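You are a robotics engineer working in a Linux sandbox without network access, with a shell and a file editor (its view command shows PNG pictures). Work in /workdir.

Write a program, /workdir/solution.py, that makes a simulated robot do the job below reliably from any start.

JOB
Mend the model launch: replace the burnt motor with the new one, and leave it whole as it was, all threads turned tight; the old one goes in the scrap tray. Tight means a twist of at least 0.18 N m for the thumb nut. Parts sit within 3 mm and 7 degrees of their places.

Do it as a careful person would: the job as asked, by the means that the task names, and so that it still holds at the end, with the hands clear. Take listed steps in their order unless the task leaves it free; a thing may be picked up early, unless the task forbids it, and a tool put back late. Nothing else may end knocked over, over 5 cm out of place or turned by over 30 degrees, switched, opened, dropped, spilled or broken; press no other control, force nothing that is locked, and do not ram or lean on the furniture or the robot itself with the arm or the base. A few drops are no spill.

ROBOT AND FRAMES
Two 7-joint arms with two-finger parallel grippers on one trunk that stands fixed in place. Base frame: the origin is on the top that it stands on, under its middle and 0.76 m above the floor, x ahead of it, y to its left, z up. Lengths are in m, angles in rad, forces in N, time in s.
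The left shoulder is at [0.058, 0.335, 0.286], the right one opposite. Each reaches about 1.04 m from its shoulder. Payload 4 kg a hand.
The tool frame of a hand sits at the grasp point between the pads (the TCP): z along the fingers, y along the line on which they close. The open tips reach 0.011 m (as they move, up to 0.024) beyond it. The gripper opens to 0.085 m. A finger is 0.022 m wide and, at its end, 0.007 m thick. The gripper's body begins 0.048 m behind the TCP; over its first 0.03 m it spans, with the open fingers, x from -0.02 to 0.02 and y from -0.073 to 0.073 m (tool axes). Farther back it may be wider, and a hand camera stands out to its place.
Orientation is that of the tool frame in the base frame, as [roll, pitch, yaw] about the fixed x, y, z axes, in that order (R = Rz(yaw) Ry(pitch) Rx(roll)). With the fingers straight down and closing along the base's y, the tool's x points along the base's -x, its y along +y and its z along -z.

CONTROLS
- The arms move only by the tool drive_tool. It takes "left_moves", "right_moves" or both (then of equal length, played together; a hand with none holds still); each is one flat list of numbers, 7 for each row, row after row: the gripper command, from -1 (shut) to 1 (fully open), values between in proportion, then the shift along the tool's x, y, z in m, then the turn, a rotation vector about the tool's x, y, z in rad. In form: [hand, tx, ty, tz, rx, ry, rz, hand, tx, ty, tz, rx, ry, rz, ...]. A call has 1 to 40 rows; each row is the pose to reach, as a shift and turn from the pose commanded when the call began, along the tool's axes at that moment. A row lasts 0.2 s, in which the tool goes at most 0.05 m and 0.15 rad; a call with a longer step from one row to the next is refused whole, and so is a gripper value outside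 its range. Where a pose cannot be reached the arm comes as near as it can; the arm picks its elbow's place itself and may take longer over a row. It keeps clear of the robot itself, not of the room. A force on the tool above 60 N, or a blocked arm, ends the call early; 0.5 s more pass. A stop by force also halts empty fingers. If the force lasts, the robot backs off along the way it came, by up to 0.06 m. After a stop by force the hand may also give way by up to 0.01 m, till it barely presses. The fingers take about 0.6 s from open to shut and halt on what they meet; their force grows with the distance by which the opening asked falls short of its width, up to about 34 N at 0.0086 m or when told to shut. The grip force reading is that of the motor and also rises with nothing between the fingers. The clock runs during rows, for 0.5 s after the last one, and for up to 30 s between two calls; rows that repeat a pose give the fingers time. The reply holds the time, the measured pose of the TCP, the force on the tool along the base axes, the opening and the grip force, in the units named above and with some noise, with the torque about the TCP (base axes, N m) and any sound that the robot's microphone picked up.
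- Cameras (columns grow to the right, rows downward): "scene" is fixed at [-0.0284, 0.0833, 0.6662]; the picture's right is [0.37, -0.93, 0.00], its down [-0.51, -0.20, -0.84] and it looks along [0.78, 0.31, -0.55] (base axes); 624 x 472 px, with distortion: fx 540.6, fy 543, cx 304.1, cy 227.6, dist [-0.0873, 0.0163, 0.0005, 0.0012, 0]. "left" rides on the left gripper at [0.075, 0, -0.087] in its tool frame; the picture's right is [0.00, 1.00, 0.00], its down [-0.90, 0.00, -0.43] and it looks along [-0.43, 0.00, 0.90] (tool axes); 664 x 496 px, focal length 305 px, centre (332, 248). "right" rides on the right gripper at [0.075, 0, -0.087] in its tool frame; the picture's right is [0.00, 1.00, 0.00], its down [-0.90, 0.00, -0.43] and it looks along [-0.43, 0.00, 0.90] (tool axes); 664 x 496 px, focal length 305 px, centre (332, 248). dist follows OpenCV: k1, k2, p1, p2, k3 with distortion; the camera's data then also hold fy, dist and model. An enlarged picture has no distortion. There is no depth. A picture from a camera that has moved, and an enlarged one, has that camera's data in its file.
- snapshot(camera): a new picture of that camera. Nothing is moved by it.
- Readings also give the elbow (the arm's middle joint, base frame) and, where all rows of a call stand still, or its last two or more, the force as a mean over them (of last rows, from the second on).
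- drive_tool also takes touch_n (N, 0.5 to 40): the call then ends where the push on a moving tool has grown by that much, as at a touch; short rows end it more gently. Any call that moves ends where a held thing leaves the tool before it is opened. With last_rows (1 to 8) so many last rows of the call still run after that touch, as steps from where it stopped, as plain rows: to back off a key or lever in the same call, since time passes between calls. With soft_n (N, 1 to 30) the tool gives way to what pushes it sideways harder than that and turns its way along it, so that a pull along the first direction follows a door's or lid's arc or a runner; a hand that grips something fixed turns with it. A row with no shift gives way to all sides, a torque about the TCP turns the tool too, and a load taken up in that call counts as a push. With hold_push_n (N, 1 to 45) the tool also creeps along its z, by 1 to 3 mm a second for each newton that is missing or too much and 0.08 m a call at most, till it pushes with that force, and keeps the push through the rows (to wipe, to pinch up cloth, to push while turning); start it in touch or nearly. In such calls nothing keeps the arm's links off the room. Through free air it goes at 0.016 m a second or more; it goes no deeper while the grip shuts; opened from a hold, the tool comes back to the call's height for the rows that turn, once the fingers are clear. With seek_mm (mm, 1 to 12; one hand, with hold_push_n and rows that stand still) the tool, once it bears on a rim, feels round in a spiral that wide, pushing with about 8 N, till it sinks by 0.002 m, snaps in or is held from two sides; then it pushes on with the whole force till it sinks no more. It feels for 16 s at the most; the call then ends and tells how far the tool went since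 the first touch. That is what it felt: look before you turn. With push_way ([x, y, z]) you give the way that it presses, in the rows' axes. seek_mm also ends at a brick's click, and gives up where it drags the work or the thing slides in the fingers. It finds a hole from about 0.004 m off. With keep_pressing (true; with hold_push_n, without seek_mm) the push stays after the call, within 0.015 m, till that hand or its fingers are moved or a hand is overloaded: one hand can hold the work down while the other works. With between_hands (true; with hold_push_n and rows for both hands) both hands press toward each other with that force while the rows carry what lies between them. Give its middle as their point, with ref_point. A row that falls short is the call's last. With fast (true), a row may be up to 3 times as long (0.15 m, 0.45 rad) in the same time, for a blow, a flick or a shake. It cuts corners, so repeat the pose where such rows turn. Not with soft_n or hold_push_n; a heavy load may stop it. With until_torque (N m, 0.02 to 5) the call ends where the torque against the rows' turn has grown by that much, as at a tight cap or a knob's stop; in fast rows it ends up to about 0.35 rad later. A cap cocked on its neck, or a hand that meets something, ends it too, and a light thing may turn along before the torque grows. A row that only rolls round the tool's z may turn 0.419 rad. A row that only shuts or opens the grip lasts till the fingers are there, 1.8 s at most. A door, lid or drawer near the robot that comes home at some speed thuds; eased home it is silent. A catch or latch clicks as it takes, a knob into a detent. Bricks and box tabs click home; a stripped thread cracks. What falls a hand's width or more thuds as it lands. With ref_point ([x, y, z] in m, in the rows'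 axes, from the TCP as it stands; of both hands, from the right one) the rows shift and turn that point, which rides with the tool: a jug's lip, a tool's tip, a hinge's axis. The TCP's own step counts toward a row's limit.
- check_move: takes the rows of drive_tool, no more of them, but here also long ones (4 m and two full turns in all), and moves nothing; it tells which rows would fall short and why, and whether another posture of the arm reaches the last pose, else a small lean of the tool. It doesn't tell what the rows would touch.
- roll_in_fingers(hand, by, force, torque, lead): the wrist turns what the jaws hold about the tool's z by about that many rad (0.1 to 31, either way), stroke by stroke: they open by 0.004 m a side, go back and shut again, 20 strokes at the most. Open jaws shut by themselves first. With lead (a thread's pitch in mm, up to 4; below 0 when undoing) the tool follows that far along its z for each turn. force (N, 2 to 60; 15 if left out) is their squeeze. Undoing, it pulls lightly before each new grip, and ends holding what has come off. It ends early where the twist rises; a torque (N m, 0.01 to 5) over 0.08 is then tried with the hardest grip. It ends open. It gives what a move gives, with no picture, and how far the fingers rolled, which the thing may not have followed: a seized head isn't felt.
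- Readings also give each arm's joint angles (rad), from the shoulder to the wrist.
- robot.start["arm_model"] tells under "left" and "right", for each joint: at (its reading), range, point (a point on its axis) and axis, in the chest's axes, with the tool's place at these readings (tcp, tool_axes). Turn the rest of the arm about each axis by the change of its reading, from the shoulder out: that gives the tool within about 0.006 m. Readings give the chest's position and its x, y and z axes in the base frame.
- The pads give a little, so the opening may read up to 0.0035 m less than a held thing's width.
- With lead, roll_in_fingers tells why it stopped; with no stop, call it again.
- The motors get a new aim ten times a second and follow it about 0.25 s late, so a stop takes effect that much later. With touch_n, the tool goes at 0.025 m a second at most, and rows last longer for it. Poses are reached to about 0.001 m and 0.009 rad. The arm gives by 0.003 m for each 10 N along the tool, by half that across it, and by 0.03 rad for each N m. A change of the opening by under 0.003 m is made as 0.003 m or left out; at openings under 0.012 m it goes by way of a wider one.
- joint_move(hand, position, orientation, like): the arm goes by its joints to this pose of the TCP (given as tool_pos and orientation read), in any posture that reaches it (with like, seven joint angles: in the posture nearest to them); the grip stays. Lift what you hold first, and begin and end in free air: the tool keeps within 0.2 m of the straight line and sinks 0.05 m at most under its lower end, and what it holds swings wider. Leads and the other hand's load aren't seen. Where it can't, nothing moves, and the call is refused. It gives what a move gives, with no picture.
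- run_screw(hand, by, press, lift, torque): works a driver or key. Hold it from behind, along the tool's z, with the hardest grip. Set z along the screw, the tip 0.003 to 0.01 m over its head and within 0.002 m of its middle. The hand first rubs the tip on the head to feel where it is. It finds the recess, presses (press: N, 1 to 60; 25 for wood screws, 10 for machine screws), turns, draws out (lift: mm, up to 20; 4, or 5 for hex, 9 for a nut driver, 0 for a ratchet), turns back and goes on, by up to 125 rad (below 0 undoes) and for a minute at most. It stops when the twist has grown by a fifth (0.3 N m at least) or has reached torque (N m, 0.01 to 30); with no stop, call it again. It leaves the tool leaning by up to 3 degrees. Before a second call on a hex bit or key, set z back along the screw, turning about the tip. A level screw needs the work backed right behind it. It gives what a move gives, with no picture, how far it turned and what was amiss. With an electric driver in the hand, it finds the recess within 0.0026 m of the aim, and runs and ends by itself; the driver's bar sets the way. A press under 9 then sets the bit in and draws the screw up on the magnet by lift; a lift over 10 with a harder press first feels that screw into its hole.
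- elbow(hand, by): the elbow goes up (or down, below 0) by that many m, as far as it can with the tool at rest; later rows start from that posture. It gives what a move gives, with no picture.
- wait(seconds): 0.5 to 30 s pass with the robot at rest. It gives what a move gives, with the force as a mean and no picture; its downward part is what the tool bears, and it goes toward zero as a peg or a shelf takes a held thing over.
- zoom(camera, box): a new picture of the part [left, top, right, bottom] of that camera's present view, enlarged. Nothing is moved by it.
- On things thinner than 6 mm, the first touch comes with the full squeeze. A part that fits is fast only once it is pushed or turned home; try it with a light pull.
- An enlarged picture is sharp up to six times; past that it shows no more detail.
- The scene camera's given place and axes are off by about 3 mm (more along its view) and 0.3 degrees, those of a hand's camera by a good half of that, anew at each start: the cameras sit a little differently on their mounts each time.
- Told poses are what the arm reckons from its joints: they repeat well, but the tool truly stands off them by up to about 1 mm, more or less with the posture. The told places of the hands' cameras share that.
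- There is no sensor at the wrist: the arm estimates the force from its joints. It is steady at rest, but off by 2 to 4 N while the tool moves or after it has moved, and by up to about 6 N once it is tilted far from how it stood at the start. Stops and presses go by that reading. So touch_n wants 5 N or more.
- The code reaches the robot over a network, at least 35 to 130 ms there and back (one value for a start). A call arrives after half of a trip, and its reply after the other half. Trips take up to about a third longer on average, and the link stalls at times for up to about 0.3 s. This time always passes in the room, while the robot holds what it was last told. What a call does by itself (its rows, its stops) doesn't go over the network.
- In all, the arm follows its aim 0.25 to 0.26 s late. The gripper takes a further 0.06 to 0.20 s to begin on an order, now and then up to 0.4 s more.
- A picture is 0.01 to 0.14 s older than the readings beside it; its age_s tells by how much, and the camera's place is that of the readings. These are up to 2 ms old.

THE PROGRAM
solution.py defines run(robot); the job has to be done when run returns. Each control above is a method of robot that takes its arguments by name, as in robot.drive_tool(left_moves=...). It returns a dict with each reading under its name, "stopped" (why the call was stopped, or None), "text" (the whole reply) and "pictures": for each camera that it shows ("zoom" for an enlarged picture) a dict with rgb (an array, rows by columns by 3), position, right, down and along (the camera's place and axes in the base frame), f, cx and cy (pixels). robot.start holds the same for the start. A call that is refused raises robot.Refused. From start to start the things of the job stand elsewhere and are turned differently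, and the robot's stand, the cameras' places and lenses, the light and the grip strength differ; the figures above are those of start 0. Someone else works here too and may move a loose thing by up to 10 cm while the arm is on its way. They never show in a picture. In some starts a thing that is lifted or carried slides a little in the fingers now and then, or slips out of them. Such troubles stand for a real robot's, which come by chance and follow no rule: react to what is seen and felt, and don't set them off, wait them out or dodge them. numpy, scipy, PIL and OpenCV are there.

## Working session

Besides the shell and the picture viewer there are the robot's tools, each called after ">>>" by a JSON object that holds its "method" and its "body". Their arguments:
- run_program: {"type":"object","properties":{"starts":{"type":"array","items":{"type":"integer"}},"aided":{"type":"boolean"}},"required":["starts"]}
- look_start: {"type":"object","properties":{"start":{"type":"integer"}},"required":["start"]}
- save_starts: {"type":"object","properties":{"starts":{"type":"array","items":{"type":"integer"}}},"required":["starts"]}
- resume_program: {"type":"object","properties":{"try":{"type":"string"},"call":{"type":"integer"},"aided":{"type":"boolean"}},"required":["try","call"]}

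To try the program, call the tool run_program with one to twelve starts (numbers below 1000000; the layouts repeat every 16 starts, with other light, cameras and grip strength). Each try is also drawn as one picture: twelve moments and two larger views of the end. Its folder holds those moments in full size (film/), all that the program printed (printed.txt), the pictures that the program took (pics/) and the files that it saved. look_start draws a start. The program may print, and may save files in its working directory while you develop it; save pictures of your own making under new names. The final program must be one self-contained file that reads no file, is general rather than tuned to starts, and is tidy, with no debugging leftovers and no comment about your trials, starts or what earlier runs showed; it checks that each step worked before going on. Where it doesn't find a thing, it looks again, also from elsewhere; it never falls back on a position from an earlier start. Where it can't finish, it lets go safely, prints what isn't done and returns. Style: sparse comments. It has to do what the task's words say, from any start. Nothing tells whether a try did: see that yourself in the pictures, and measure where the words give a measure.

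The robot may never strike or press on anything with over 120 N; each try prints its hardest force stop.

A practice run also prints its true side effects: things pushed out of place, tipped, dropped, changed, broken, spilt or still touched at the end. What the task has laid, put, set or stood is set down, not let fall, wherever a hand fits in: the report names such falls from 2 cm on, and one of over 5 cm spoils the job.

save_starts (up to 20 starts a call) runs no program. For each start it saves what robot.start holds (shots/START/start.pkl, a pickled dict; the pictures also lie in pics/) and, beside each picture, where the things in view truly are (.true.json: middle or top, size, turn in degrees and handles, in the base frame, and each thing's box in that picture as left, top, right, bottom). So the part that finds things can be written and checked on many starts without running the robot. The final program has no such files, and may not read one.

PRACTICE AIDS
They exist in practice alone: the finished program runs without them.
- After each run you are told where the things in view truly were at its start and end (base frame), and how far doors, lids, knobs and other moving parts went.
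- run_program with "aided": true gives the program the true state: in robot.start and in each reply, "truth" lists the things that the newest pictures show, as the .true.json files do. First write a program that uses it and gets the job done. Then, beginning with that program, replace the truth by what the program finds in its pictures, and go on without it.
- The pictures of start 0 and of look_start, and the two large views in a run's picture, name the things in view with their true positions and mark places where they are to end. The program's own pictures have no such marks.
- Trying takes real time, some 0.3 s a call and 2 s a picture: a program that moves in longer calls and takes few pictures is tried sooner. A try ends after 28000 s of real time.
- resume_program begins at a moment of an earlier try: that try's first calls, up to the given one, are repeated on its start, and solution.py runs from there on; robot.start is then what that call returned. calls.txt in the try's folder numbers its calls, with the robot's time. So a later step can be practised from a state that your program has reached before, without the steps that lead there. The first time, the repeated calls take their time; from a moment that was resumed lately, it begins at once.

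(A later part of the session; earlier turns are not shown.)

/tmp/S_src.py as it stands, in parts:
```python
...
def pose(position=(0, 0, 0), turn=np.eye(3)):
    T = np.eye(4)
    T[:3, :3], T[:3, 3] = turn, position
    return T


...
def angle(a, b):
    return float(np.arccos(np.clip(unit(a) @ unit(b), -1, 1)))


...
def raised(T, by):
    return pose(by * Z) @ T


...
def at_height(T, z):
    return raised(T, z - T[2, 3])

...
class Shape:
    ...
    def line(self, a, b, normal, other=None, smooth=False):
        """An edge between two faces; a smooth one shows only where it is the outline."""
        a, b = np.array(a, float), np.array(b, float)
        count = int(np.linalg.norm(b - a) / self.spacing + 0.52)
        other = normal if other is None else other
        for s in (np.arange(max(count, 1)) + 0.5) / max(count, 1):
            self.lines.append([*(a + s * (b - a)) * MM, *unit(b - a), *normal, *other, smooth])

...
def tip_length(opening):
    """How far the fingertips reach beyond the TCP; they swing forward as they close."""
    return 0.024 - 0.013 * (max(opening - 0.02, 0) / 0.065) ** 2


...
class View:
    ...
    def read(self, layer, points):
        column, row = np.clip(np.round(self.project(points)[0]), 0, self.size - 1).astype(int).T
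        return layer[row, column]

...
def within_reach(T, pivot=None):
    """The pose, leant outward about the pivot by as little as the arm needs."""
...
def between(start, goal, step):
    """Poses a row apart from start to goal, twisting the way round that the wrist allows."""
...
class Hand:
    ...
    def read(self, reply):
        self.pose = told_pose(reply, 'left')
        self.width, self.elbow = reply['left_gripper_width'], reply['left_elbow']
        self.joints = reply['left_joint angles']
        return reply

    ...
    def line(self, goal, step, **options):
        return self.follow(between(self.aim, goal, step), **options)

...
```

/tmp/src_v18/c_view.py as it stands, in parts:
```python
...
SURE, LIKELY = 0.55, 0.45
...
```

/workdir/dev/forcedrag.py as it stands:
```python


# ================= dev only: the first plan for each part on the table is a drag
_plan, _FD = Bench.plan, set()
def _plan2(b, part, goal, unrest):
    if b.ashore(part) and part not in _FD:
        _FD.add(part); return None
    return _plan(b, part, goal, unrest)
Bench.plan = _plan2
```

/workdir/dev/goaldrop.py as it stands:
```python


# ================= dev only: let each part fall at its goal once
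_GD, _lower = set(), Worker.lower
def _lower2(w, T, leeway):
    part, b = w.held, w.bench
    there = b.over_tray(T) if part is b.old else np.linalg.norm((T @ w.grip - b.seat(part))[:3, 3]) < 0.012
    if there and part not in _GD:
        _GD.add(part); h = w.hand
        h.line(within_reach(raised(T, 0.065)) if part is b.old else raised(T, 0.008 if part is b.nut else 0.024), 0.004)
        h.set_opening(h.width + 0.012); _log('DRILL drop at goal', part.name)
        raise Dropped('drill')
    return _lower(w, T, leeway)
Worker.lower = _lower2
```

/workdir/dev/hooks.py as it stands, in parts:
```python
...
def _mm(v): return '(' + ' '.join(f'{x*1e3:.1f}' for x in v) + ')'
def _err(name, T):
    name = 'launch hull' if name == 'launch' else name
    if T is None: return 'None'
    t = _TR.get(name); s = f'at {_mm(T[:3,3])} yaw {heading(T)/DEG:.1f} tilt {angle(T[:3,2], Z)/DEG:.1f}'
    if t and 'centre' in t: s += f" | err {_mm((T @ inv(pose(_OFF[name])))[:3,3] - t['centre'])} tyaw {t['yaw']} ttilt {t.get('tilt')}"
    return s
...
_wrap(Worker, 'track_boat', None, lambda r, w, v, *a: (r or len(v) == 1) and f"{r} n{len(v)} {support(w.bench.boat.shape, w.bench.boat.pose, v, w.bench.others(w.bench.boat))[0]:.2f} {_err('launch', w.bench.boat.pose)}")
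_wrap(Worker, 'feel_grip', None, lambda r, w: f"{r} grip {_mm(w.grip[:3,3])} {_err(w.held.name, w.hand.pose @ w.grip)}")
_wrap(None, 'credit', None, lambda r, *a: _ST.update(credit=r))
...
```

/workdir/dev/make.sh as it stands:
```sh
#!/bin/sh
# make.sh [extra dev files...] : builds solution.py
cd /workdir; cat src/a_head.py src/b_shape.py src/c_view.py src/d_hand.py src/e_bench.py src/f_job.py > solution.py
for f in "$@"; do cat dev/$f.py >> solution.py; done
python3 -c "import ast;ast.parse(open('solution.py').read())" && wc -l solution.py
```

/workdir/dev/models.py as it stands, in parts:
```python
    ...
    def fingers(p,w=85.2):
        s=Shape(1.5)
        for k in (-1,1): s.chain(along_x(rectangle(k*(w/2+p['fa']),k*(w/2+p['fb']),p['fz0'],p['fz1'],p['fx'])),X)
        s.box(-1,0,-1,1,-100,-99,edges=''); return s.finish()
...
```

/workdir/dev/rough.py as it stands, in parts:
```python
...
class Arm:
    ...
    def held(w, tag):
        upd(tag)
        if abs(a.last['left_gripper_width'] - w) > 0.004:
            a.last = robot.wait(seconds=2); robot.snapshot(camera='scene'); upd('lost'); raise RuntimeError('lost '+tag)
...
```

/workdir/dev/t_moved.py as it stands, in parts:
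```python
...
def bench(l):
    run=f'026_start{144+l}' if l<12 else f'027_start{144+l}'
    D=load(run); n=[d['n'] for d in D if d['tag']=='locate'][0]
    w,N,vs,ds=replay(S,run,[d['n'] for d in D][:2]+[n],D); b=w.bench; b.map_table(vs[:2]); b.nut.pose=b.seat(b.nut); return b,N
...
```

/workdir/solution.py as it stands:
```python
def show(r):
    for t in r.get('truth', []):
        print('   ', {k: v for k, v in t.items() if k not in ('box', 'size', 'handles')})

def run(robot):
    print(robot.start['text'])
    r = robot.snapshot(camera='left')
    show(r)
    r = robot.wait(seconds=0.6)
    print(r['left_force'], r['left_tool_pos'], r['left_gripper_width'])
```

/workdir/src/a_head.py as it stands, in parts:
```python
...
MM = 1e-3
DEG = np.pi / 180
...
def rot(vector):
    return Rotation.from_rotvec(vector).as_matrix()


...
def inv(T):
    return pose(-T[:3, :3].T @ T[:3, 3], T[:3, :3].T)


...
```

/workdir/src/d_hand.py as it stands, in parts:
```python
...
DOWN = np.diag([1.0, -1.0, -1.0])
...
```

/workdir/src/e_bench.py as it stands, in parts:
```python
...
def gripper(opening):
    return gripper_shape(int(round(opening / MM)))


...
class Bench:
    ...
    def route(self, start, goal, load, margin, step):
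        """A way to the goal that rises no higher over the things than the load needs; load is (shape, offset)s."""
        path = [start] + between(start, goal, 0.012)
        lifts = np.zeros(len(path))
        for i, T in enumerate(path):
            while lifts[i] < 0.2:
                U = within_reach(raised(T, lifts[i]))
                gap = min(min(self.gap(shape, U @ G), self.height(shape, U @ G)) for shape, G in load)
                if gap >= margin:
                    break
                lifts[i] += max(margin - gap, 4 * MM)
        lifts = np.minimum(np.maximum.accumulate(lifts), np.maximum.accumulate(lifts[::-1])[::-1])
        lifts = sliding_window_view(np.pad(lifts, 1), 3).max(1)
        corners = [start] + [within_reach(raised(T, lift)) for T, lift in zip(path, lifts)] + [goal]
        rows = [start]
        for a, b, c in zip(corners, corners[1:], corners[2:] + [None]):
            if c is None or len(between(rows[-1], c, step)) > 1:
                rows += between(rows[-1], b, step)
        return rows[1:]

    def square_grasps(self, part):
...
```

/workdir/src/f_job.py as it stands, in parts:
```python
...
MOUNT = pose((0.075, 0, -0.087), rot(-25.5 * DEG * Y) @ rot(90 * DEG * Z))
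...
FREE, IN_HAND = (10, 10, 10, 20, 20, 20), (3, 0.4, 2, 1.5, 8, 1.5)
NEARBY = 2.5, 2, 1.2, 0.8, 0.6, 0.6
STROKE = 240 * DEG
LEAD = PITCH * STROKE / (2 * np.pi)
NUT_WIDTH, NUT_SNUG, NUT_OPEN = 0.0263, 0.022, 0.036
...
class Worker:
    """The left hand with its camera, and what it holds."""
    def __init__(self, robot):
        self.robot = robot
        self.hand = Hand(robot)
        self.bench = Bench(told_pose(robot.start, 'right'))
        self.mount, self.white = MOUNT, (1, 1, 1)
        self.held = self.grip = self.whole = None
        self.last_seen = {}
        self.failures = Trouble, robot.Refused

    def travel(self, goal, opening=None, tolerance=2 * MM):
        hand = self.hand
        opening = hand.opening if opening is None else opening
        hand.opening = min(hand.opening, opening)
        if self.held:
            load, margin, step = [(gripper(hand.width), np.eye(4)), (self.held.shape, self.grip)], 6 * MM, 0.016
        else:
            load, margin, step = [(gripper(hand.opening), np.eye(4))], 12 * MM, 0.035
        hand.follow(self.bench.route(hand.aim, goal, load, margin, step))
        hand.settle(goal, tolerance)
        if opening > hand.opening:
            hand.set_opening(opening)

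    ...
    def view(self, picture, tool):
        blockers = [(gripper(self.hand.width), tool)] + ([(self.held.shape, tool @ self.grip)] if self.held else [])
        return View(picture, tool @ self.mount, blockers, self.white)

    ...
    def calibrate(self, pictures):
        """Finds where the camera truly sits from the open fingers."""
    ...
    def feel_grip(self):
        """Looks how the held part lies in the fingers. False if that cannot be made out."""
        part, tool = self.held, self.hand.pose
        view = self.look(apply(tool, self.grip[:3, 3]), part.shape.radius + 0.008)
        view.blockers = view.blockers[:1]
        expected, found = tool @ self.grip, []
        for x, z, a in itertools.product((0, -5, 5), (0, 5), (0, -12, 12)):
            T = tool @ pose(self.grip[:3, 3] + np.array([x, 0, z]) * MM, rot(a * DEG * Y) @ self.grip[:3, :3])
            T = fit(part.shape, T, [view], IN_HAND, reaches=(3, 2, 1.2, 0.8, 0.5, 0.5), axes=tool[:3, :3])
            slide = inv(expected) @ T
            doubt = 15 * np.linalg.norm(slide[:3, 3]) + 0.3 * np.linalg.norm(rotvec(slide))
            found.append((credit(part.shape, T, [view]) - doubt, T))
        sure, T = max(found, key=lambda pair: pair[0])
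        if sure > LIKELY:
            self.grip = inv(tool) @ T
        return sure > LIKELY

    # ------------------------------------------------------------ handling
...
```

>>> {"method": "resume_program", "body": {"try": "036_start225", "call": 75, "aided": true}}

```text
start 225: the program ran to its end; ended at 157 s after 2 calls; force stops 0; side effects: ln nut is still touched; picture: runs/039_start225/film.png
truly, at the start (base frame, m): launch hull middle [0.724, 0.462, 0.03], turned -17.0 degrees; new motor middle [0.608, 0.294, -0.008], turned 66.0 degrees; motor clamp middle [0.714, 0.465, 0.062], turned -17.0 degrees; thumb nut middle [0.709, 0.466, 0.075], turned -17.0 degrees; burnt motor middle [0.751, 0.454, 0.045], turned -17.0 degrees; scrap tray top [0.834, 0.275, -0.016], turned 12.0 degrees; launch leaflet middle [0.753, 0.753, 0.113], turned -5.0 degrees
truly, at the end (base frame, m): launch hull middle [0.724, 0.462, 0.03], turned -17.0 degrees; new motor middle [0.608, 0.294, -0.008], turned 66.0 degrees; motor clamp middle [0.714, 0.465, 0.062], turned -17.0 degrees; thumb nut middle [0.709, 0.467, 0.081], turned 96.0 degrees; burnt motor middle [0.751, 0.454, 0.046], turned -17.0 degrees; scrap tray top [0.834, 0.275, -0.016], turned 12.0 degrees; scrap tray middle [0.834, 0.275, -0.006], turned 12.0 degrees; launch leaflet middle [0.753, 0.753, 0.113], turned -5.0 degrees; green lead middle [0.994, 0.443, -0.018]; green plug middle [0.994, 0.626, -0.014], turned 0.0 degrees; green plug middle [0.994, 0.26, -0.014], turned -180.0 degrees; blue plug middle [1.107, 0.332, -0.014], turned 90.0 degrees
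t: 156.2
left_tool_pos: [0.7092, 0.4663, 0.1008]
left_orientation: [3.135, -0.003, 2.073]
left_force: [-0.6, 0.9, -1.5]
left_ft_torque: [-0.17, 0.13, 0.17]
left_gripper_width: 0.0249
left_grasp_force: 20.7
left_joint angles: [0.103, 1.147, 0.969, 0.859, -0.855, 1.44, -1.497]
left_elbow: [0.4451, 0.298, 0.454]
right_tool_pos: [0.3735, 0.047, 0.3254]
right_orientation: [-3.142, 0.0, -3.141]
right_force: [0.1, 0.3, -0.5]
right_ft_torque: [-0.04, -0.02, -0.04]
right_gripper_width: 0.0851
right_grasp_force: 0.0
right_joint angles: [0.941, 0.435, 0.108, 1.241, -0.045, 1.468, 2.304]
right_elbow: [0.1689, -0.1898, 0.667]
left joints allow a turn about the tool's z of: [4.887, -1.571]
chest position: [-0.0002, -0.0002, 0.2859]
chest axes: [[1.0, 0.0, 0.0], [0.0, 1.0, 0.0], [0.0, 0.0, 1.0]]
    {'name': 'launch hull', 'centre': [0.724, 0.462, 0.03], 'yaw': -17.0, 'tilt': 0, 'foot_top_z': [-0.02, 0.08]}
    {'name': 'new motor', 'centre': [0.608, 0.294, -0.008], 'yaw': 66.0, 'tilt': 0, 'foot_top_z': [-0.02, 0.003]}
    {'name': 'motor clamp', 'centre': [0.714, 0.465, 0.062], 'yaw': -17.0, 'tilt': 0, 'foot_top_z': [0.057, 0.067]}
    {'name': 'thumb nut', 'centre': [0.709, 0.467, 0.081], 'yaw': 96.0, 'tilt': 0, 'foot_top_z': [0.073, 0.089]}
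    {'name': 'burnt motor', 'centre': [0.751, 0.454, 0.046], 'yaw': -17.0, 'tilt': 0, 'foot_top_z': [0.034, 0.057]}
    {'name': 'scrap tray', 'top': [0.834, 0.275, -0.016], 'yaw': 12.0}
    {'name': 'scrap tray', 'centre': [0.834, 0.275, -0.006], 'yaw': 12.0, 'tilt': 0, 'foot_top_z': [-0.02, 0.008]}
    {'name': 'launch leaflet', 'centre': [0.753, 0.753, 0.113], 'yaw': -5.0, 'tilt': 0, 'foot_top_z': [-0.02, 0.245]}
    {'name': 'green lead', 'centre': [0.994, 0.443, -0.018], 'corners': [[0.994, 0.603, -0.014], [0.994, 0.283, -0.014], [0.994, 0.283, -0.014], [0.994, 0.603, -0.014]], 'top_z': -0.014}
    {'name': 'green plug', 'centre': [0.994, 0.626, -0.014], 'yaw': 0.0, 'tilt': 90, 'foot_top_z': [-0.02, -0.007]}
    {'name': 'green plug', 'centre': [0.994, 0.26, -0.014], 'yaw': -180.0, 'tilt': 90, 'foot_top_z': [-0.02, -0.007]}
    {'name': 'blue plug', 'centre': [1.107, 0.332, -0.014], 'yaw': 90.0, 'tilt': 90, 'foot_top_z': [-0.021, -0.007]}
[-0.2, 1.1, -1.4] [0.7091, 0.4665, 0.1006] 0.0249
```

>>> {"method": "resume_program", "body": {"try": "036_start225", "call": 70, "aided": true}}

```text
start 225: the program ran to its end; ended at 146 s after 2 calls; force stops 0; side effects: ln nut is still touched; picture: runs/040_start225/film.png
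truly, at the start (base frame, m): launch hull middle [0.724, 0.462, 0.03], turned -17.0 degrees; new motor middle [0.608, 0.294, -0.008], turned 66.0 degrees; motor clamp middle [0.714, 0.465, 0.062], turned -17.0 degrees; thumb nut middle [0.709, 0.466, 0.075], turned -17.0 degrees; burnt motor middle [0.751, 0.454, 0.045], turned -17.0 degrees; scrap tray top [0.834, 0.275, -0.016], turned 12.0 degrees; launch leaflet middle [0.753, 0.753, 0.113], turned -5.0 degrees
truly, at the end (base frame, m): launch hull middle [0.724, 0.462, 0.03], turned -17.0 degrees; new motor middle [0.608, 0.294, -0.008], turned 66.0 degrees; motor clamp middle [0.713, 0.465, 0.062], turned -17.0 degrees; thumb nut middle [0.709, 0.467, 0.081], turned -129.0 degrees; burnt motor middle [0.751, 0.454, 0.046], turned -17.0 degrees; scrap tray top [0.834, 0.275, -0.016], turned 12.0 degrees; scrap tray middle [0.834, 0.275, -0.006], turned 12.0 degrees; launch leaflet middle [0.753, 0.753, 0.113], turned -5.0 degrees; green lead middle [0.994, 0.443, -0.018]; green plug middle [0.994, 0.626, -0.014], turned 0.0 degrees; green plug middle [0.994, 0.26, -0.014], turned -180.0 degrees; blue plug middle [1.107, 0.332, -0.014], turned 90.0 degrees
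t: 145.0
left_tool_pos: [0.7089, 0.4664, 0.1003]
left_orientation: [3.14, 0.002, 2.07]
left_force: [-2.8, -2.0, -5.0]
left_ft_torque: [-0.1, -0.14, 0.25]
left_gripper_width: 0.0249
left_grasp_force: 20.7
left_joint angles: [0.096, 1.147, 0.96, 0.855, -0.853, 1.443, -1.494]
left_elbow: [0.4451, 0.301, 0.454]
right_tool_pos: [0.3735, 0.0471, 0.3254]
right_orientation: [-3.142, 0.0, -3.141]
right_force: [0.2, 0.1, -0.3]
right_ft_torque: [0.01, 0.02, -0.05]
right_gripper_width: 0.0851
right_grasp_force: 0.0
right_joint angles: [0.941, 0.435, 0.11, 1.241, -0.045, 1.468, 2.304]
right_elbow: [0.1689, -0.1898, 0.667]
left joints allow a turn about the tool's z of: [4.887, -1.571]
chest position: [-0.0002, -0.0002, 0.2859]
chest axes: [[1.0, 0.0, -0.0001], [0.0, 1.0, -0.0001], [0.0001, 0.0001, 1.0]]
    {'name': 'launch hull', 'centre': [0.724, 0.462, 0.03], 'yaw': -17.0, 'tilt': 0, 'foot_top_z': [-0.02, 0.08]}
    {'name': 'new motor', 'centre': [0.608, 0.294, -0.008], 'yaw': 66.0, 'tilt': 0, 'foot_top_z': [-0.02, 0.003]}
    {'name': 'motor clamp', 'centre': [0.713, 0.465, 0.062], 'yaw': -17.0, 'tilt': 0, 'foot_top_z': [0.057, 0.067]}
    {'name': 'thumb nut', 'centre': [0.709, 0.467, 0.081], 'yaw': -129.0, 'tilt': 0, 'foot_top_z': [0.073, 0.089]}
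    {'name': 'burnt motor', 'centre': [0.751, 0.454, 0.046], 'yaw': -17.0, 'tilt': 0, 'foot_top_z': [0.034, 0.057]}
    {'name': 'scrap tray', 'top': [0.834, 0.275, -0.016], 'yaw': 12.0}
    {'name': 'scrap tray', 'centre': [0.834, 0.275, -0.006], 'yaw': 12.0, 'tilt': 0, 'foot_top_z': [-0.02, 0.008]}
    {'name': 'launch leaflet', 'centre': [0.753, 0.753, 0.113], 'yaw': -5.0, 'tilt': 0, 'foot_top_z': [-0.02, 0.245]}
    {'name': 'green lead', 'centre': [0.994, 0.443, -0.018], 'corners': [[0.994, 0.603, -0.014], [0.994, 0.283, -0.014], [0.994, 0.283, -0.014], [0.994, 0.603, -0.014]], 'top_z': -0.014}
    {'name': 'green plug', 'centre': [0.994, 0.626, -0.014], 'yaw': 0.0, 'tilt': 90, 'foot_top_z': [-0.02, -0.007]}
    {'name': 'green plug', 'centre': [0.994, 0.26, -0.014], 'yaw': -180.0, 'tilt': 90, 'foot_top_z': [-0.02, -0.007]}
    {'name': 'blue plug', 'centre': [1.107, 0.332, -0.014], 'yaw': 90.0, 'tilt': 90, 'foot_top_z': [-0.021, -0.007]}
[-2.6, -2.3, -5.8] [0.7089, 0.4664, 0.1003] 0.0249
```

```bash
cd /workdir && dev/make.sh && cat > dev/t_slid.py <<'E'
import sys, json, itertools, numpy as np
from PIL import Image
sys.path.insert(0, '/workdir')
import solution as S
from solution import *
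def load(p):
    j = json.load(open(p + '.json')); j['rgb'] = np.array(Image.open(p + '.png').convert('RGB')); return j
def tool_of(j):
    C = pose(j['position'], Rotation.from_matrix(np.c_[j['right'], j['down'], j['along']]).as_matrix())
    return C @ inv(MOUNT)
d = '/workdir/runs/036_start225/pics/'
class R:
    Refused = Exception
    start = {'left_tool_pos':[0,0,0],'left_orientation':[0,0,0],'left_gripper_width':0.0249,'left_elbow':[0,0,0],'left_joint angles':[0]*7,'right_tool_pos':[0,0,0],'right_orientation':[0,0,0]}
w = Worker(R)
print(w.calibrate([load(d+'003_left'), load(d+'007_left')]), (w.mount-MOUNT)[:3,3])
for n in ('103', '130'):
    j = load(d + n + '_zoom'); w.hand.pose = tool_of(j)
    w.held = w.bench.nut
    w.grip = pose((tip_length(NUT_WIDTH) - 7*MM) * Z, DOWN @ rot(15*DEG*Z))
    w.look = lambda *a: w.view(j, w.hand.pose)
    g = w.grip.copy()
    print(n, w.hand.pose[:3,3].round(4), w.feel_grip(), ((w.grip-g)[:3,3]/MM).round(1), round(angle(w.grip[:3,2], g[:3,2])/DEG,1))
E
python dev/t_slid.py; grep -n "known\|feel_grip\|\.lift" src/*.py
```

```text
1699 solution.py
True [0.00110233 0.00129808 0.00027279]
103 [0.7098 0.467  0.1102] True [-0.  -0.   9.6] 0.3
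130 [0.701  0.4568 0.1104] True [0.5 0.  0.5] 0.3
src/c_view.py:7:    """A picture, with the camera's pose and what is known to stand in front of it."""
src/e_bench.py:90:    """What is known of the things and the table, and the plans that follow from it."""
src/e_bench.py:164:        """Notes how much bare table lies round each spot; what is under the known things counts as bare."""
src/e_bench.py:284:                if lean_of(T) < 20 * DEG and reachable(raised(T, part.lift), spare)]
src/f_job.py:196:    def feel_grip(self):
src/f_job.py:236:        goal = within_reach(raised(hand.aim, part.lift) if seated else backed(hand.aim, 0.015))
src/f_job.py:281:        known, above, misses = self.feel_grip(), None, 0
src/f_job.py:284:            aim = goal if misses < 4 and (known or goal == 'tray') else 'table'
src/f_job.py:289:            hover = raised(T, {'seat': part.lift + 3 * MM, 'tray': 0.032, 'table': 0.012}[kind])
src/f_job.py:294:                    known = self.feel_grip()
src/f_job.py:303:            if self.lower(T, 2.7 * MM if kind == 'seat' else 6 * MM if known else 0.02):
src/f_job.py:310:            known = self.feel_grip()
src/f_job.py:434:                if hand.line(at_height(hand.aim, hand.pose[2, 3] + nut.lift - 3 * MM), 0.003, touch_n=15):
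```

```bash
cd /workdir && cat > /tmp/sheet.py <<'E'
import sys, glob, os
from PIL import Image, ImageDraw
run, lo, hi = sys.argv[1], int(sys.argv[2]), int(sys.argv[3])
fs=[f for f in sorted(glob.glob(f'/workdir/runs/{run}/pics/*_zoom.png')) if lo<=int(os.path.basename(f)[:3])<=hi]
W,H,C=330,247,5
S=Image.new('RGB',(W*C,H*((len(fs)+C-1)//C)))
for i,f in enumerate(fs):
    im=Image.open(f).convert('RGB').resize((W,H))
    ImageDraw.Draw(im).text((4,4),os.path.basename(f)[:3],fill='yellow')
    S.paste(im,((i%C)*W,(i//C)*H))
S.save(sys.argv[4]); print(len(fs))
E
python /tmp/sheet.py 036_start220 105 330 /tmp/s220.png; sed -n 82,240p runs/036_start220/calls.txt | awk '{printf "%s:%s%s ", $1,$2, ($4=="zoom"?"Z":"")}'
```

```text
47
82:164.2 83:165.4 84:165.4Z 85:169.8 86:172.0 87:172.9 88:174.5 89:176.1 90:177.4 91:177.5Z 92:180.5 93:180.5Z 94:183.6 95:183.9Z 96:186.9 97:186.9Z 98:193.9 99:194.0Z 100:195.5 101:197.8 102:199.0 103:200.9 104:201.0Z 105:207.1 106:207.9 107:210.0 108:210.9 109:212.5 110:213.9 111:215.0 112:215.1Z 113:218.1 114:218.1Z 115:219.7 116:223.9 117:223.9Z 118:227.2 119:227.2Z 120:242.2 121:242.4Z 122:243.9 123:244.6 124:245.4 125:246.1 126:246.9 127:249.2 128:250.2 129:251.9 130:252.0Z 131:257.5 132:257.5Z 133:258.9 134:263.1 135:264.1 136:265.6 137:267.0 138:268.1 139:268.2Z 140:271.2 141:271.2Z 142:275.4 143:275.4Z 144:278.4 145:278.5Z 146:286.4 147:286.4Z 148:287.6 149:288.4 150:289.1 151:289.9 152:290.6 153:292.9 154:293.9 155:295.2 156:295.3Z 157:300.7 158:300.7Z 159:301.0Z 160:301.8 161:302.6 162:303.3 163:304.1 164:307.2 165:308.6 166:310.1 167:311.5 168:312.7 169:312.7Z 170:315.7 171:315.8Z 172:320.7 173:320.8Z 174:323.7 175:323.8Z 176:327.3 177:327.4Z 178:328.8 179:329.5 180:330.3 181:332.8 182:333.7 183:335.3 184:336.6 185:337.8 186:337.8Z 187:340.8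 188:340.9Z 189:347.5 190:347.6Z 191:350.6 192:350.6Z 193:353.6 194:353.6Z 195:361.4 196:361.4Z 197:362.6 198:363.4 199:364.1 200:366.5 201:367.4 202:368.8 203:368.8Z 204:373.3 205:373.3Z 206:373.7Z 207:374.5 208:375.2 209:376.0 210:376.8 211:380.5 212:381.9 213:383.6 214:385.7 215:386.9 216:386.9Z 217:390.0 218:390.1Z 219:394.0 220:394.1Z 221:397.1 222:397.1Z 223:404.4 224:405.8 225:406.6 226:407.4 227:407.4Z 228:408.6 229:411.0 230:412.1 231:413.5 232:413.5Z 233:418.0 234:418.1Z 235:418.4Z 236:419.2 237:420.0 238:420.7 239:421.5 240:423.9 
```

View /tmp/s220.png

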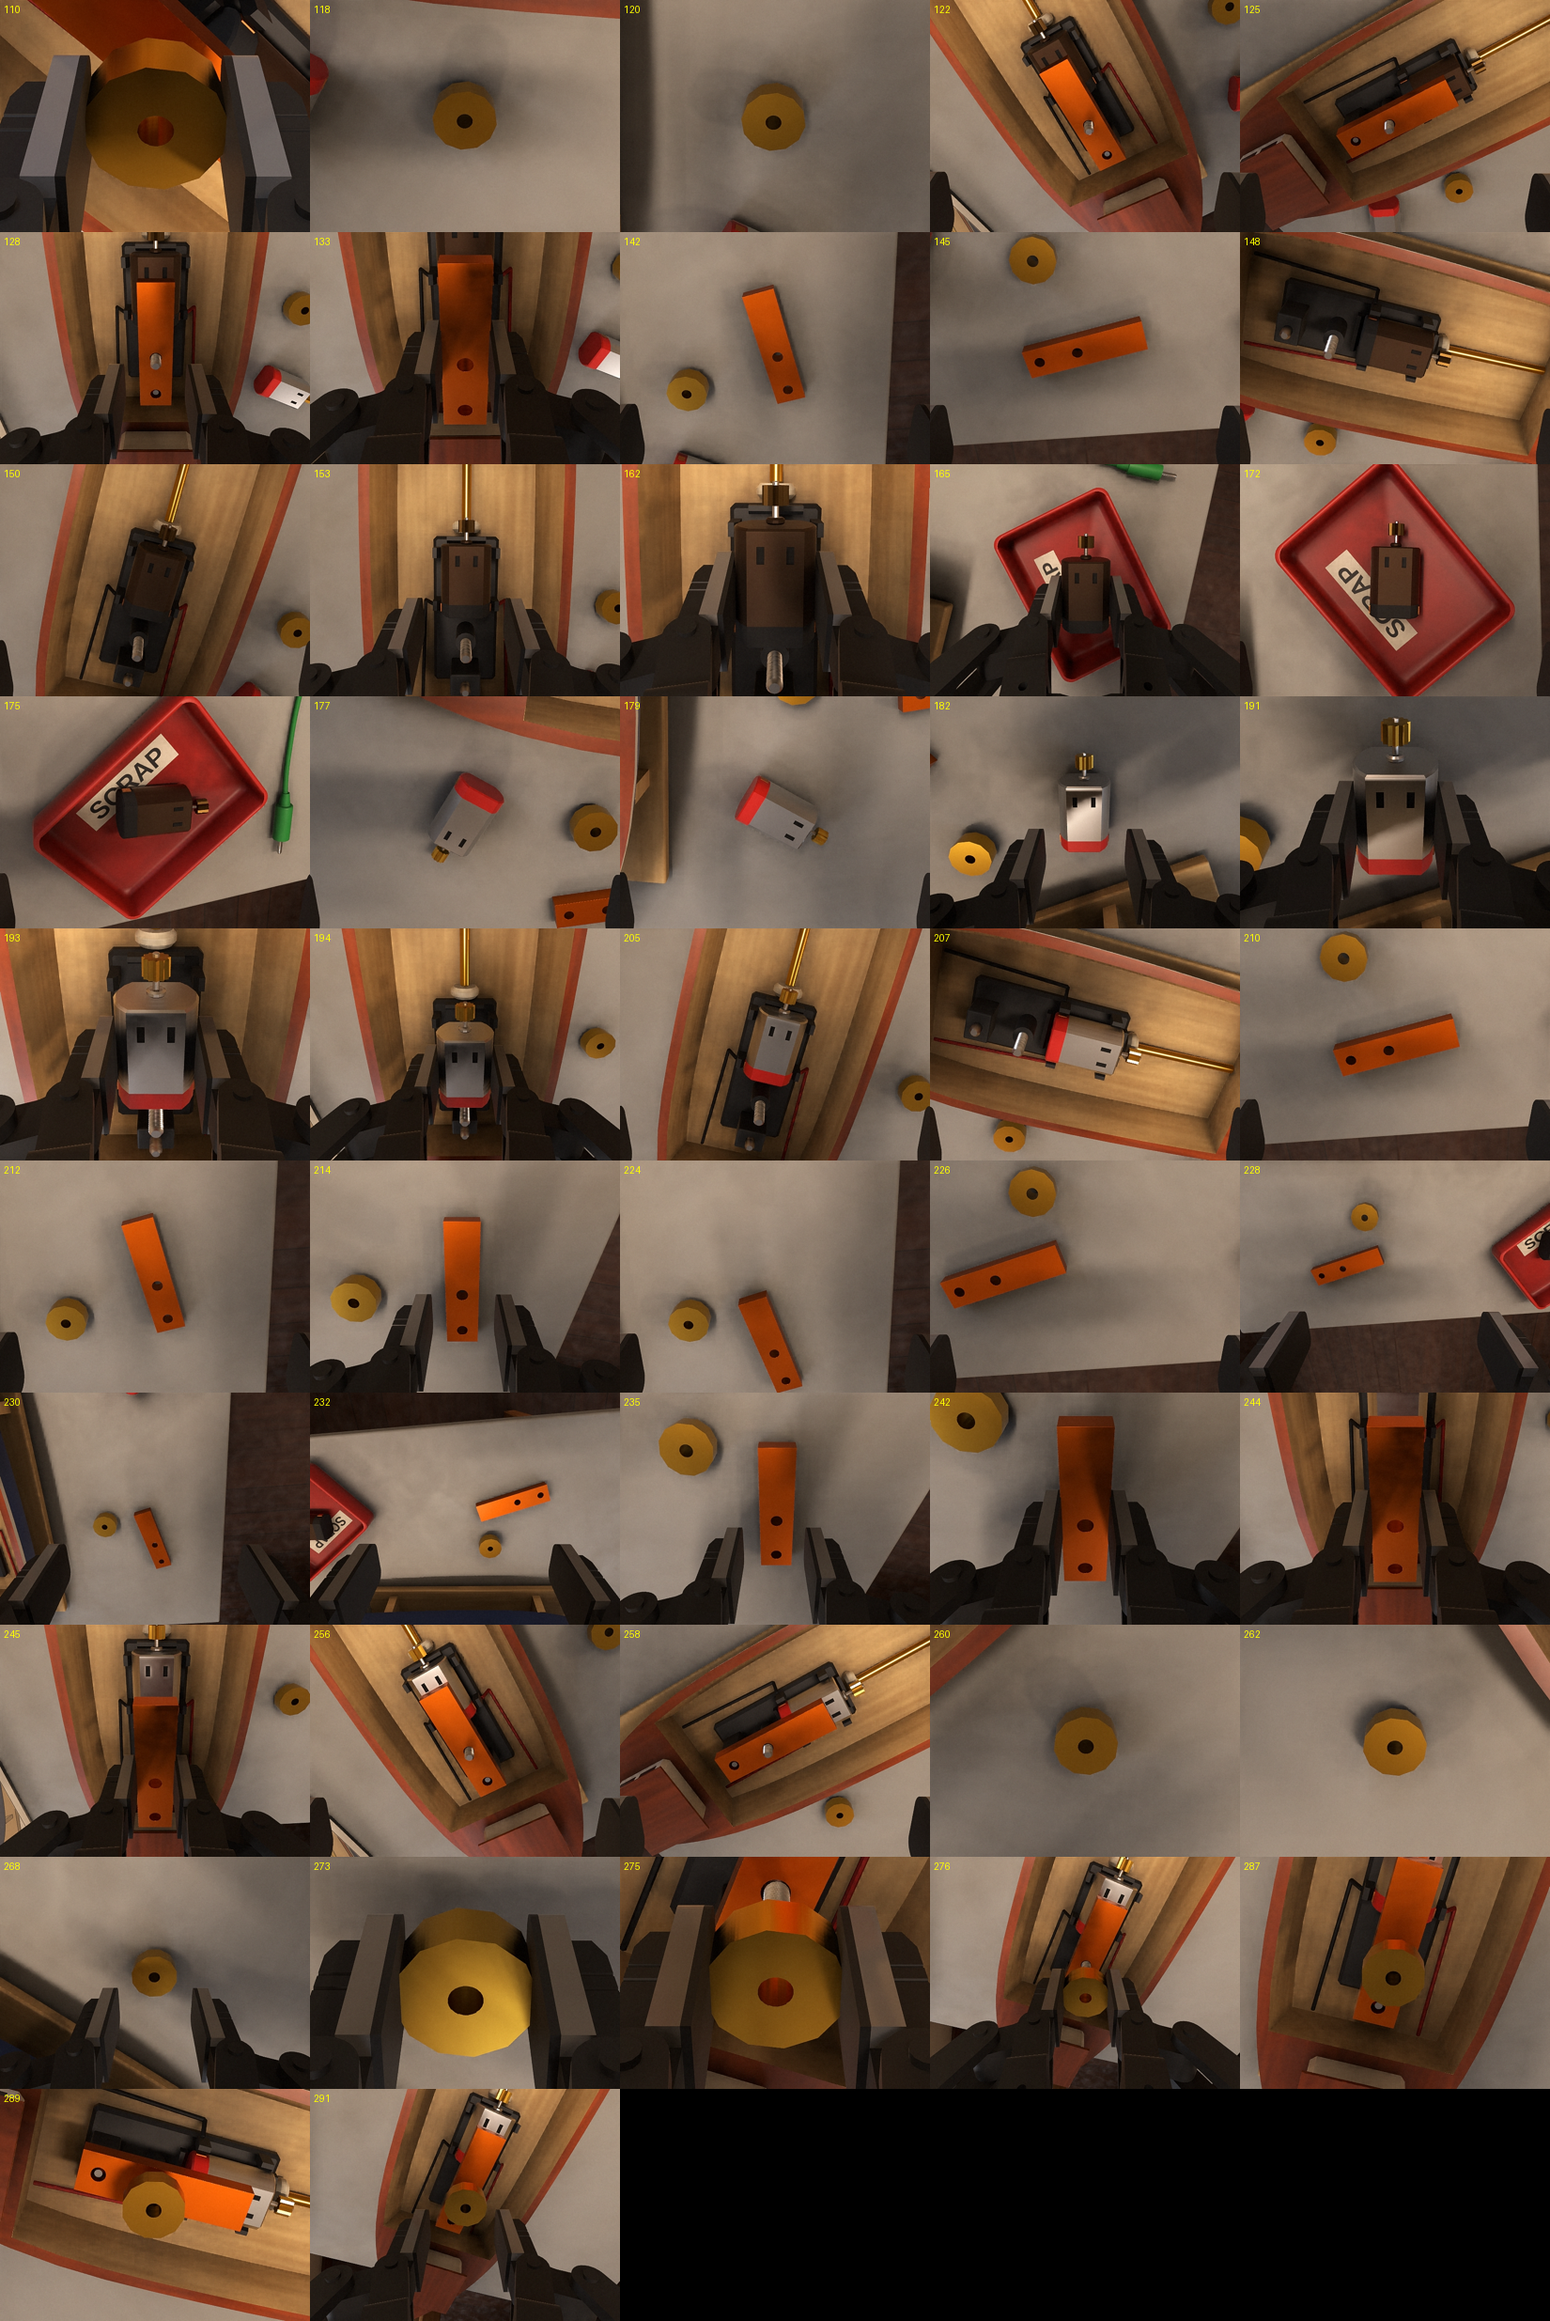

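```bash
cd /workdir && python - <<'E'
import re
def sub(path, old, new, count=1):
    s = open(path).read()
    assert s.count(old) == count, (path, old, s.count(old))
    open(path, 'w').write(s.replace(old, new))
e, f = 'src/e_bench.py', 'src/f_job.py'
sub(e, """        corners = [start] + [within_reach(raised(T, lift)) for T, lift in zip(path, lifts)] + [goal]
        rows = [start]
        for a, b, c in zip(corners, corners[1:], corners[2:] + [None]):
            if c is None or len(between(rows[-1], c, step)) > 1:
                rows += between(rows[-1], b, step)
        return rows[1:]
""", """        corners = [within_reach(raised(T, lift)) for T, lift in zip(path, lifts)]
        rows = [start] + (between(start, corners[0], step) + corners[:1] if lifts[0] else [])
        for corner, following in zip(corners, corners[1:] + [goal]):
            if len(between(rows[-1], following, step)) > 1:
                rows += between(rows[-1], corner, step)
        return rows[1:] + between(rows[-1], goal, step)
""")
sub(f, "NEARBY = 2.5, 2, 1.2, 0.8, 0.6, 0.6\n", "NEARBY = 2.5, 2, 1.2, 0.8, 0.6, 0.6\nSLIDE = 12 * MM  # how far a part can slide down the fingers and still be held\n")
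sub(f, """        self.held = self.grip = self.whole = None
""", """        self.held = self.grip = self.whole = None
        self.grip_known = False
""")
sub(f, """            load, margin, step = [(gripper(hand.width), np.eye(4)), (self.held.shape, self.grip)], 6 * MM, 0.016
""", """            load, step = [(gripper(hand.width), np.eye(4)), (self.held.shape, self.grip)], 0.016
            margin = 6 * MM + (0 if self.grip_known else SLIDE)
""")
sub(f, '''        """Looks how the held part lies in the fingers. False if that cannot be made out."""''',
       '''        """Looks how the held part lies in the fingers, and notes whether that could be made out."""''')
sub(f, """        if sure > LIKELY:
            self.grip = inv(tool) @ T
        return sure > LIKELY
""", """        self.grip_known = sure > LIKELY
        if self.grip_known:
            self.grip = inv(tool) @ T
""")
sub(f, "raised(hand.aim, part.lift) if seated", "raised(hand.aim, part.lift + SLIDE) if seated")
sub(f, """        known, above, misses = self.feel_grip(), None, 0
""", """        above, misses = None, 0
        self.feel_grip()
""")
sub(f, "(known or goal == 'tray')", "(self.grip_known or goal == 'tray')")
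sub(f, """            hover = raised(T, {'seat': part.lift + 3 * MM, 'tray': 0.032, 'table': 0.012}[kind])
""", """            doubt = 0 if self.grip_known else SLIDE
            hover = raised(T, {'seat': part.lift + 3 * MM, 'tray': 0.032, 'table': 0.012}[kind] + doubt)
""")
sub(f, "                    known = self.feel_grip()\n", "                    self.feel_grip()\n")
sub(f, "2.7 * MM if kind == 'seat' else 6 * MM if known else 0.02)", "2.7 * MM if kind == 'seat' else 6 * MM + doubt)")
sub(f, "            known = self.feel_grip()\n", "            self.feel_grip()\n")
sub(f, "hand.pose[2, 3] + nut.lift - 3 * MM), 0.003", "hand.pose[2, 3] + nut.lift + SLIDE), 0.003")
E
dev/make.sh; grep -n "known\|SLIDE\|doubt" solution.py; awk 'length>120' solution.py; sed -n 60,200p dev/hooks.py
```

```text
1704 solution.py
347:    """A picture, with the camera's pose and what is known to stand in front of it."""
830:    """What is known of the things and the table, and the plans that follow from it."""
904:        """Notes how much bare table lies round each spot; what is under the known things counts as bare."""
1170:SLIDE = 12 * MM  # how far a part can slide down the fingers and still be held
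1186:        self.grip_known = False
1196:            margin = 6 * MM + (0 if self.grip_known else SLIDE)
1370:            doubt = 15 * np.linalg.norm(slide[:3, 3]) + 0.3 * np.linalg.norm(rotvec(slide))
1371:            found.append((credit(part.shape, T, [view]) - doubt, T))
1373:        self.grip_known = sure > LIKELY
1374:        if self.grip_known:
1400:        goal = within_reach(raised(hand.aim, part.lift + SLIDE) if seated else backed(hand.aim, 0.015))
1449:            aim = goal if misses < 4 and (self.grip_known or goal == 'tray') else 'table'
1454:            doubt = 0 if self.grip_known else SLIDE
1455:            hover = raised(T, {'seat': part.lift + 3 * MM, 'tray': 0.032, 'table': 0.012}[kind] + doubt)
1469:            if self.lower(T, 2.7 * MM if kind == 'seat' else 6 * MM + doubt):
1600:                if hand.line(at_height(hand.aim, hand.pose[2, 3] + nut.lift + SLIDE), 0.003, touch_n=15):
_wrap(Worker, 'pick', lambda w, p, T, wd, op: f'{p.name} {_tool(T)} width {wd*1e3:.0f} open {op*1e3:.0f} gap {w.bench.hand_gap(op, T)*1e3:.1f}')
_wrap(Worker, 'close_on', None, lambda r, w, p, *a: f"width {w.hand.width*1e3:.1f} grip {_mm(w.grip[:3,3])} credit {_ST.get('credit', 0):.2f}")
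_wrap(Worker, 'drag', lambda w, p: p.name)
_wrap(Bench, 'dragging', None, lambda r, b, p: f'{_tool(r[0])} {_mm(r[1])} gap {b.hand_gap(0, r[0], p)*1e3:.1f}')
_wrap(Worker, 'put', lambda w, g: g)
_wrap(Worker, 'lower', None, lambda r, w, T, l: f'{r} aim {_tool(T)} off {_mm(w.hand.pose[:3,3]-T[:3,3])}')
_wrap(Worker, 'recover', lambda w, t: repr(t))
_wrap(Worker, 'resists', None, lambda r, w: str(r))
_wrap(Worker, 'unscrew', lambda w: '')
_wrap(Worker, 'tighten', lambda w: '', lambda r, w: str(r))
_init = Worker.__init__
def _new(w, r): _ST['worker'] = w; _init(w, r)
Worker.__init__ = _new
_run = run
def run(robot):
    out = sys.stdout; sys.stdout = open('log.txt', 'w', buffering=1)
    try: _run(_Spy(robot))
    except Exception as e: traceback.print_exc(file=sys.stdout); print('CRASH', repr(e), file=out)
    finally: pickle.dump(_ST['pics'], open('data.pkl', 'wb'))
    _log('END'); sys.stdout.close(); sys.stdout = out
    print(*[l.strip()[:150] for l in open('log.txt') if not l[0].isspace() and not l[0].isdigit()], sep=' / ')
_wrap(Worker, 'inspect', lambda w: '', lambda r, w: '; '.join(_err(t.name, t.pose) for t in (w.bench.clamp, w.bench.new)))
_wrap(Worker, 'follows', None, lambda r, w: str(r))
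```

```bash
cd /workdir && python - <<'E'
def sub(path, old, new, count=1):
    s = open(path).read()
    assert s.count(old) == count, (path, old, s.count(old))
    open(path, 'w').write(s.replace(old, new))
f = 'src/f_job.py'
sub(f, "hand.line(at_height(hand.aim, hand.pose[2, 3] + nut.lift + SLIDE), 0.003, touch_n=15)", "hand.line(within_reach(raised(hand.aim, nut.lift + SLIDE)), 0.003, touch_n=15)")
sub(f, "doubt = 0 if self.grip_known else SLIDE", "spare = 0 if self.grip_known else SLIDE")
sub(f, "[kind] + doubt)", "[kind] + spare)")
sub(f, "6 * MM + doubt)", "6 * MM + spare)")
sub('dev/hooks.py', 'f"{r} grip {_mm(w.grip[:3,3])} {_err(w.held.name', 'f"{w.grip_known} grip {_mm(w.grip[:3,3])} {_err(w.held.name')
E
grep -n "feel_grip\|known" dev/drill.py dev/goaldrop.py dev/forcedrag.py; dev/make.sh hooks; cat dev/drill.py; cat dev/lg.sh
```

```text
1786 solution.py


# ================= dev only: deliberate drops to practise the recovery
_DR = dict(rng=None, count={}, goal=None)
_follow, _put, _travel = Hand.follow, Worker.put, Worker.travel
def _put2(w, goal):
    _DR['goal'] = goal
    try: return _put(w, goal)
    finally: _DR['goal'] = None
def _follow2(h, path, **o):
    w = _ST['worker']
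    if _DR['rng'] is None: _DR['rng'] = np.random.default_rng(int(w.robot.start['pictures']['left']['rgb'].sum()))
    rng = _DR['rng']
    if w.held and _DR['goal'] and not o and len(path) > 3:
        key = w.held.name, _DR['goal']
        if _DR['count'].get(key, 0) < (2 if w.held is w.bench.nut else 1) and rng.random() < 0.85:
            _DR['count'][key] = _DR['count'].get(key, 0) + 1
            ys = np.array([abs(apply(inv(w.bench.boat.pose), T[:3, 3])[1]) for T in path])
            p = np.where(ys < 0.06, 4.0, 1.0); k = rng.choice(len(path), p=p / p.sum())
            k = max(k - 1, 0)
            if k: _follow(h, path[:k])
            h.opening = min(h.width + 0.012, FULL_OPENING)
            _follow(h, path[k:k + 3])
            _log('DRILL drop', w.held.name, _mm(apply(inv(w.bench.boat.pose), h.pose[:3, 3])))
            raise Dropped('drill')
    return _follow(h, path, **o)
Hand.follow, Worker.put = _follow2, _put2
#!/bin/sh
# lg.sh run [grep -v pattern] : compact log
sed -E 's/stopped in row [0-9]+ \(left hand\): //; s/the force on the tool changed by as much as was asked[^[]*/TOUCH /; s/; the commanded pose[^[]*/ /; s/ tilt 0.0 \| err/ err/; s/ \| err/ err/; s/ +/ /g' /workdir/runs/$1/log.txt | grep -v "track_boat -> False n1" | cut -c1-${2:-170}
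```

>>> {"method": "run_program", "body": {"starts": [225,227,221,222,226,200], "aided": true}}

```text
start 225: the program ran to its end; ended at 620 s after 300 calls; force stops 0; side effects: none; picture: runs/041_start225/film.png
truly, at the start (base frame, m): launch hull middle [0.724, 0.462, 0.03], turned -17.0 degrees; new motor middle [0.608, 0.294, -0.008], turned 66.0 degrees; motor clamp middle [0.714, 0.465, 0.062], turned -17.0 degrees; thumb nut middle [0.709, 0.466, 0.075], turned -17.0 degrees; burnt motor middle [0.751, 0.454, 0.045], turned -17.0 degrees; scrap tray top [0.834, 0.275, -0.016], turned 12.0 degrees; launch leaflet middle [0.753, 0.753, 0.113], turned -5.0 degrees
truly, at the end (base frame, m): launch hull middle [0.724, 0.462, 0.03], turned -17.0 degrees; new motor middle [0.751, 0.454, 0.045], turned -17.0 degrees; motor clamp middle [0.713, 0.465, 0.062], turned -16.0 degrees; thumb nut middle [0.708, 0.466, 0.075], turned -157.0 degrees; burnt motor middle [0.843, 0.275, -0.004], turned -3.0 degrees; scrap tray top [0.834, 0.275, -0.016], turned 12.0 degrees; launch leaflet middle [0.753, 0.753, 0.113], turned -5.0 degrees
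The launch is mended.

start 227: the program ran to its end; ended at 618 s after 291 calls; force stops 0; side effects: none; picture: runs/041_start227/film.png
truly, at the start (base frame, m): launch hull middle [0.701, 0.458, 0.03], turned -7.0 degrees; new motor middle [0.689, 0.306, -0.008], turned -126.0 degrees; motor clamp middle [0.69, 0.459, 0.062], turned -7.0 degrees; thumb nut middle [0.685, 0.46, 0.075], turned -7.0 degrees; burnt motor middle [0.729, 0.454, 0.045], turned -7.0 degrees; scrap tray top [0.836, 0.274, -0.016], turned -10.0 degrees
truly, at the end (base frame, m): launch hull middle [0.701, 0.458, 0.03], turned -7.0 degrees; new motor middle [0.728, 0.455, 0.045], turned -8.0 degrees; motor clamp middle [0.69, 0.46, 0.062], turned -7.0 degrees; thumb nut middle [0.685, 0.46, 0.075], turned -25.0 degrees; burnt motor middle [0.844, 0.273, -0.004], turned -7.0 degrees; scrap tray top [0.836, 0.274, -0.016], turned -10.0 degrees
The launch is mended.

start 221: the program ran to its end; ended at 623 s after 305 calls; force stops 0; side effects: none; picture: runs/041_start221/film.png
truly, at the start (base frame, m): launch hull middle [0.744, 0.46, 0.03], turned 6.0 degrees; new motor middle [0.597, 0.303, -0.008], turned 7.0 degrees; motor clamp middle [0.734, 0.459, 0.062], turned 6.0 degrees; thumb nut middle [0.729, 0.458, 0.075], turned 6.0 degrees; burnt motor middle [0.772, 0.463, 0.045], turned 6.0 degrees; scrap tray top [0.743, 0.293, -0.016], turned -81.0 degrees
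truly, at the end (base frame, m): launch hull middle [0.744, 0.46, 0.03], turned 7.0 degrees; new motor middle [0.772, 0.463, 0.045], turned 6.0 degrees; motor clamp middle [0.733, 0.459, 0.062], turned 7.0 degrees; thumb nut middle [0.728, 0.458, 0.075], turned 109.0 degrees; burnt motor middle [0.75, 0.292, -0.004], turned -8.0 degrees; scrap tray top [0.743, 0.293, -0.016], turned -81.0 degrees
motor clamp: the part slipped out of the fingers / The launch is mended.

start 222: the program ran to its end; ended at 633 s after 291 calls; force stops 0; side effects: none; picture: runs/041_start222/film.png
truly, at the start (base frame, m): launch hull middle [0.73, 0.502, 0.03], turned -5.0 degrees; new motor middle [0.569, 0.276, -0.008], turned -27.0 degrees; motor clamp middle [0.719, 0.503, 0.062], turned -5.0 degrees; thumb nut middle [0.714, 0.503, 0.075], turned -5.0 degrees; burnt motor middle [0.758, 0.5, 0.045], turned -5.0 degrees; scrap tray top [0.897, 0.333, -0.016], turned -155.0 degrees; launch leaflet middle [0.742, 0.728, 0.113], turned 2.0 degrees
truly, at the end (base frame, m): launch hull middle [0.73, 0.503, 0.03], turned -5.0 degrees; new motor middle [0.758, 0.5, 0.045], turned -5.0 degrees; motor clamp middle [0.719, 0.504, 0.062], turned -5.0 degrees; thumb nut middle [0.714, 0.504, 0.075], turned -173.0 degrees; burnt motor middle [0.906, 0.332, -0.004], turned -6.0 degrees; scrap tray top [0.897, 0.333, -0.016], turned -155.0 degrees; launch leaflet middle [0.742, 0.728, 0.113], turned 2.0 degrees
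The launch is mended.

start 226: the program ran to its end; ended at 612 s after 277 calls; force stops 0; side effects: none; picture: runs/041_start226/film.png
truly, at the start (base frame, m): launch hull middle [0.751, 0.453, 0.03], turned 2.0 degrees; new motor middle [0.628, 0.283, -0.008], turned 114.0 degrees; motor clamp middle [0.74, 0.453, 0.062], turned 2.0 degrees; thumb nut middle [0.735, 0.452, 0.075], turned 2.0 degrees; burnt motor middle [0.779, 0.454, 0.045], turned 2.0 degrees; scrap tray top [0.891, 0.29, -0.016], turned -27.0 degrees; launch leaflet middle [0.744, 0.724, 0.113], turned 8.0 degrees
truly, at the end (base frame, m): launch hull middle [0.751, 0.453, 0.03], turned 2.0 degrees; new motor middle [0.779, 0.454, 0.045], turned 2.0 degrees; motor clamp middle [0.741, 0.452, 0.062], turned 2.0 degrees; thumb nut middle [0.735, 0.452, 0.075], turned -165.0 degrees; burnt motor middle [0.899, 0.291, -0.004], turned 2.0 degrees; scrap tray top [0.891, 0.29, -0.016], turned -27.0 degrees; launch leaflet middle [0.744, 0.724, 0.113], turned 8.0 degrees
The launch is mended.

start 200: the program ran to its end; ended at 609 s after 290 calls; force stops 0; side effects: none; picture: runs/041_start200/film.png
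truly, at the start (base frame, m): launch hull middle [0.74, 0.468, 0.03], turned -7.0 degrees; new motor middle [0.664, 0.3, -0.008], turned 8.0 degrees; motor clamp middle [0.729, 0.47, 0.062], turned -7.0 degrees; thumb nut middle [0.724, 0.47, 0.075], turned -7.0 degrees; burnt motor middle [0.767, 0.465, 0.045], turned -7.0 degrees; scrap tray top [0.821, 0.284, -0.016], turned -155.0 degrees
truly, at the end (base frame, m): launch hull middle [0.74, 0.468, 0.03], turned -7.0 degrees; new motor middle [0.768, 0.465, 0.045], turned -7.0 degrees; motor clamp middle [0.729, 0.47, 0.062], turned -8.0 degrees; thumb nut middle [0.724, 0.47, 0.075], turned 177.0 degrees; burnt motor middle [0.831, 0.284, -0.004], turned -8.0 degrees; scrap tray top [0.821, 0.284, -0.016], turned -155.0 degrees
The launch is mended.
```

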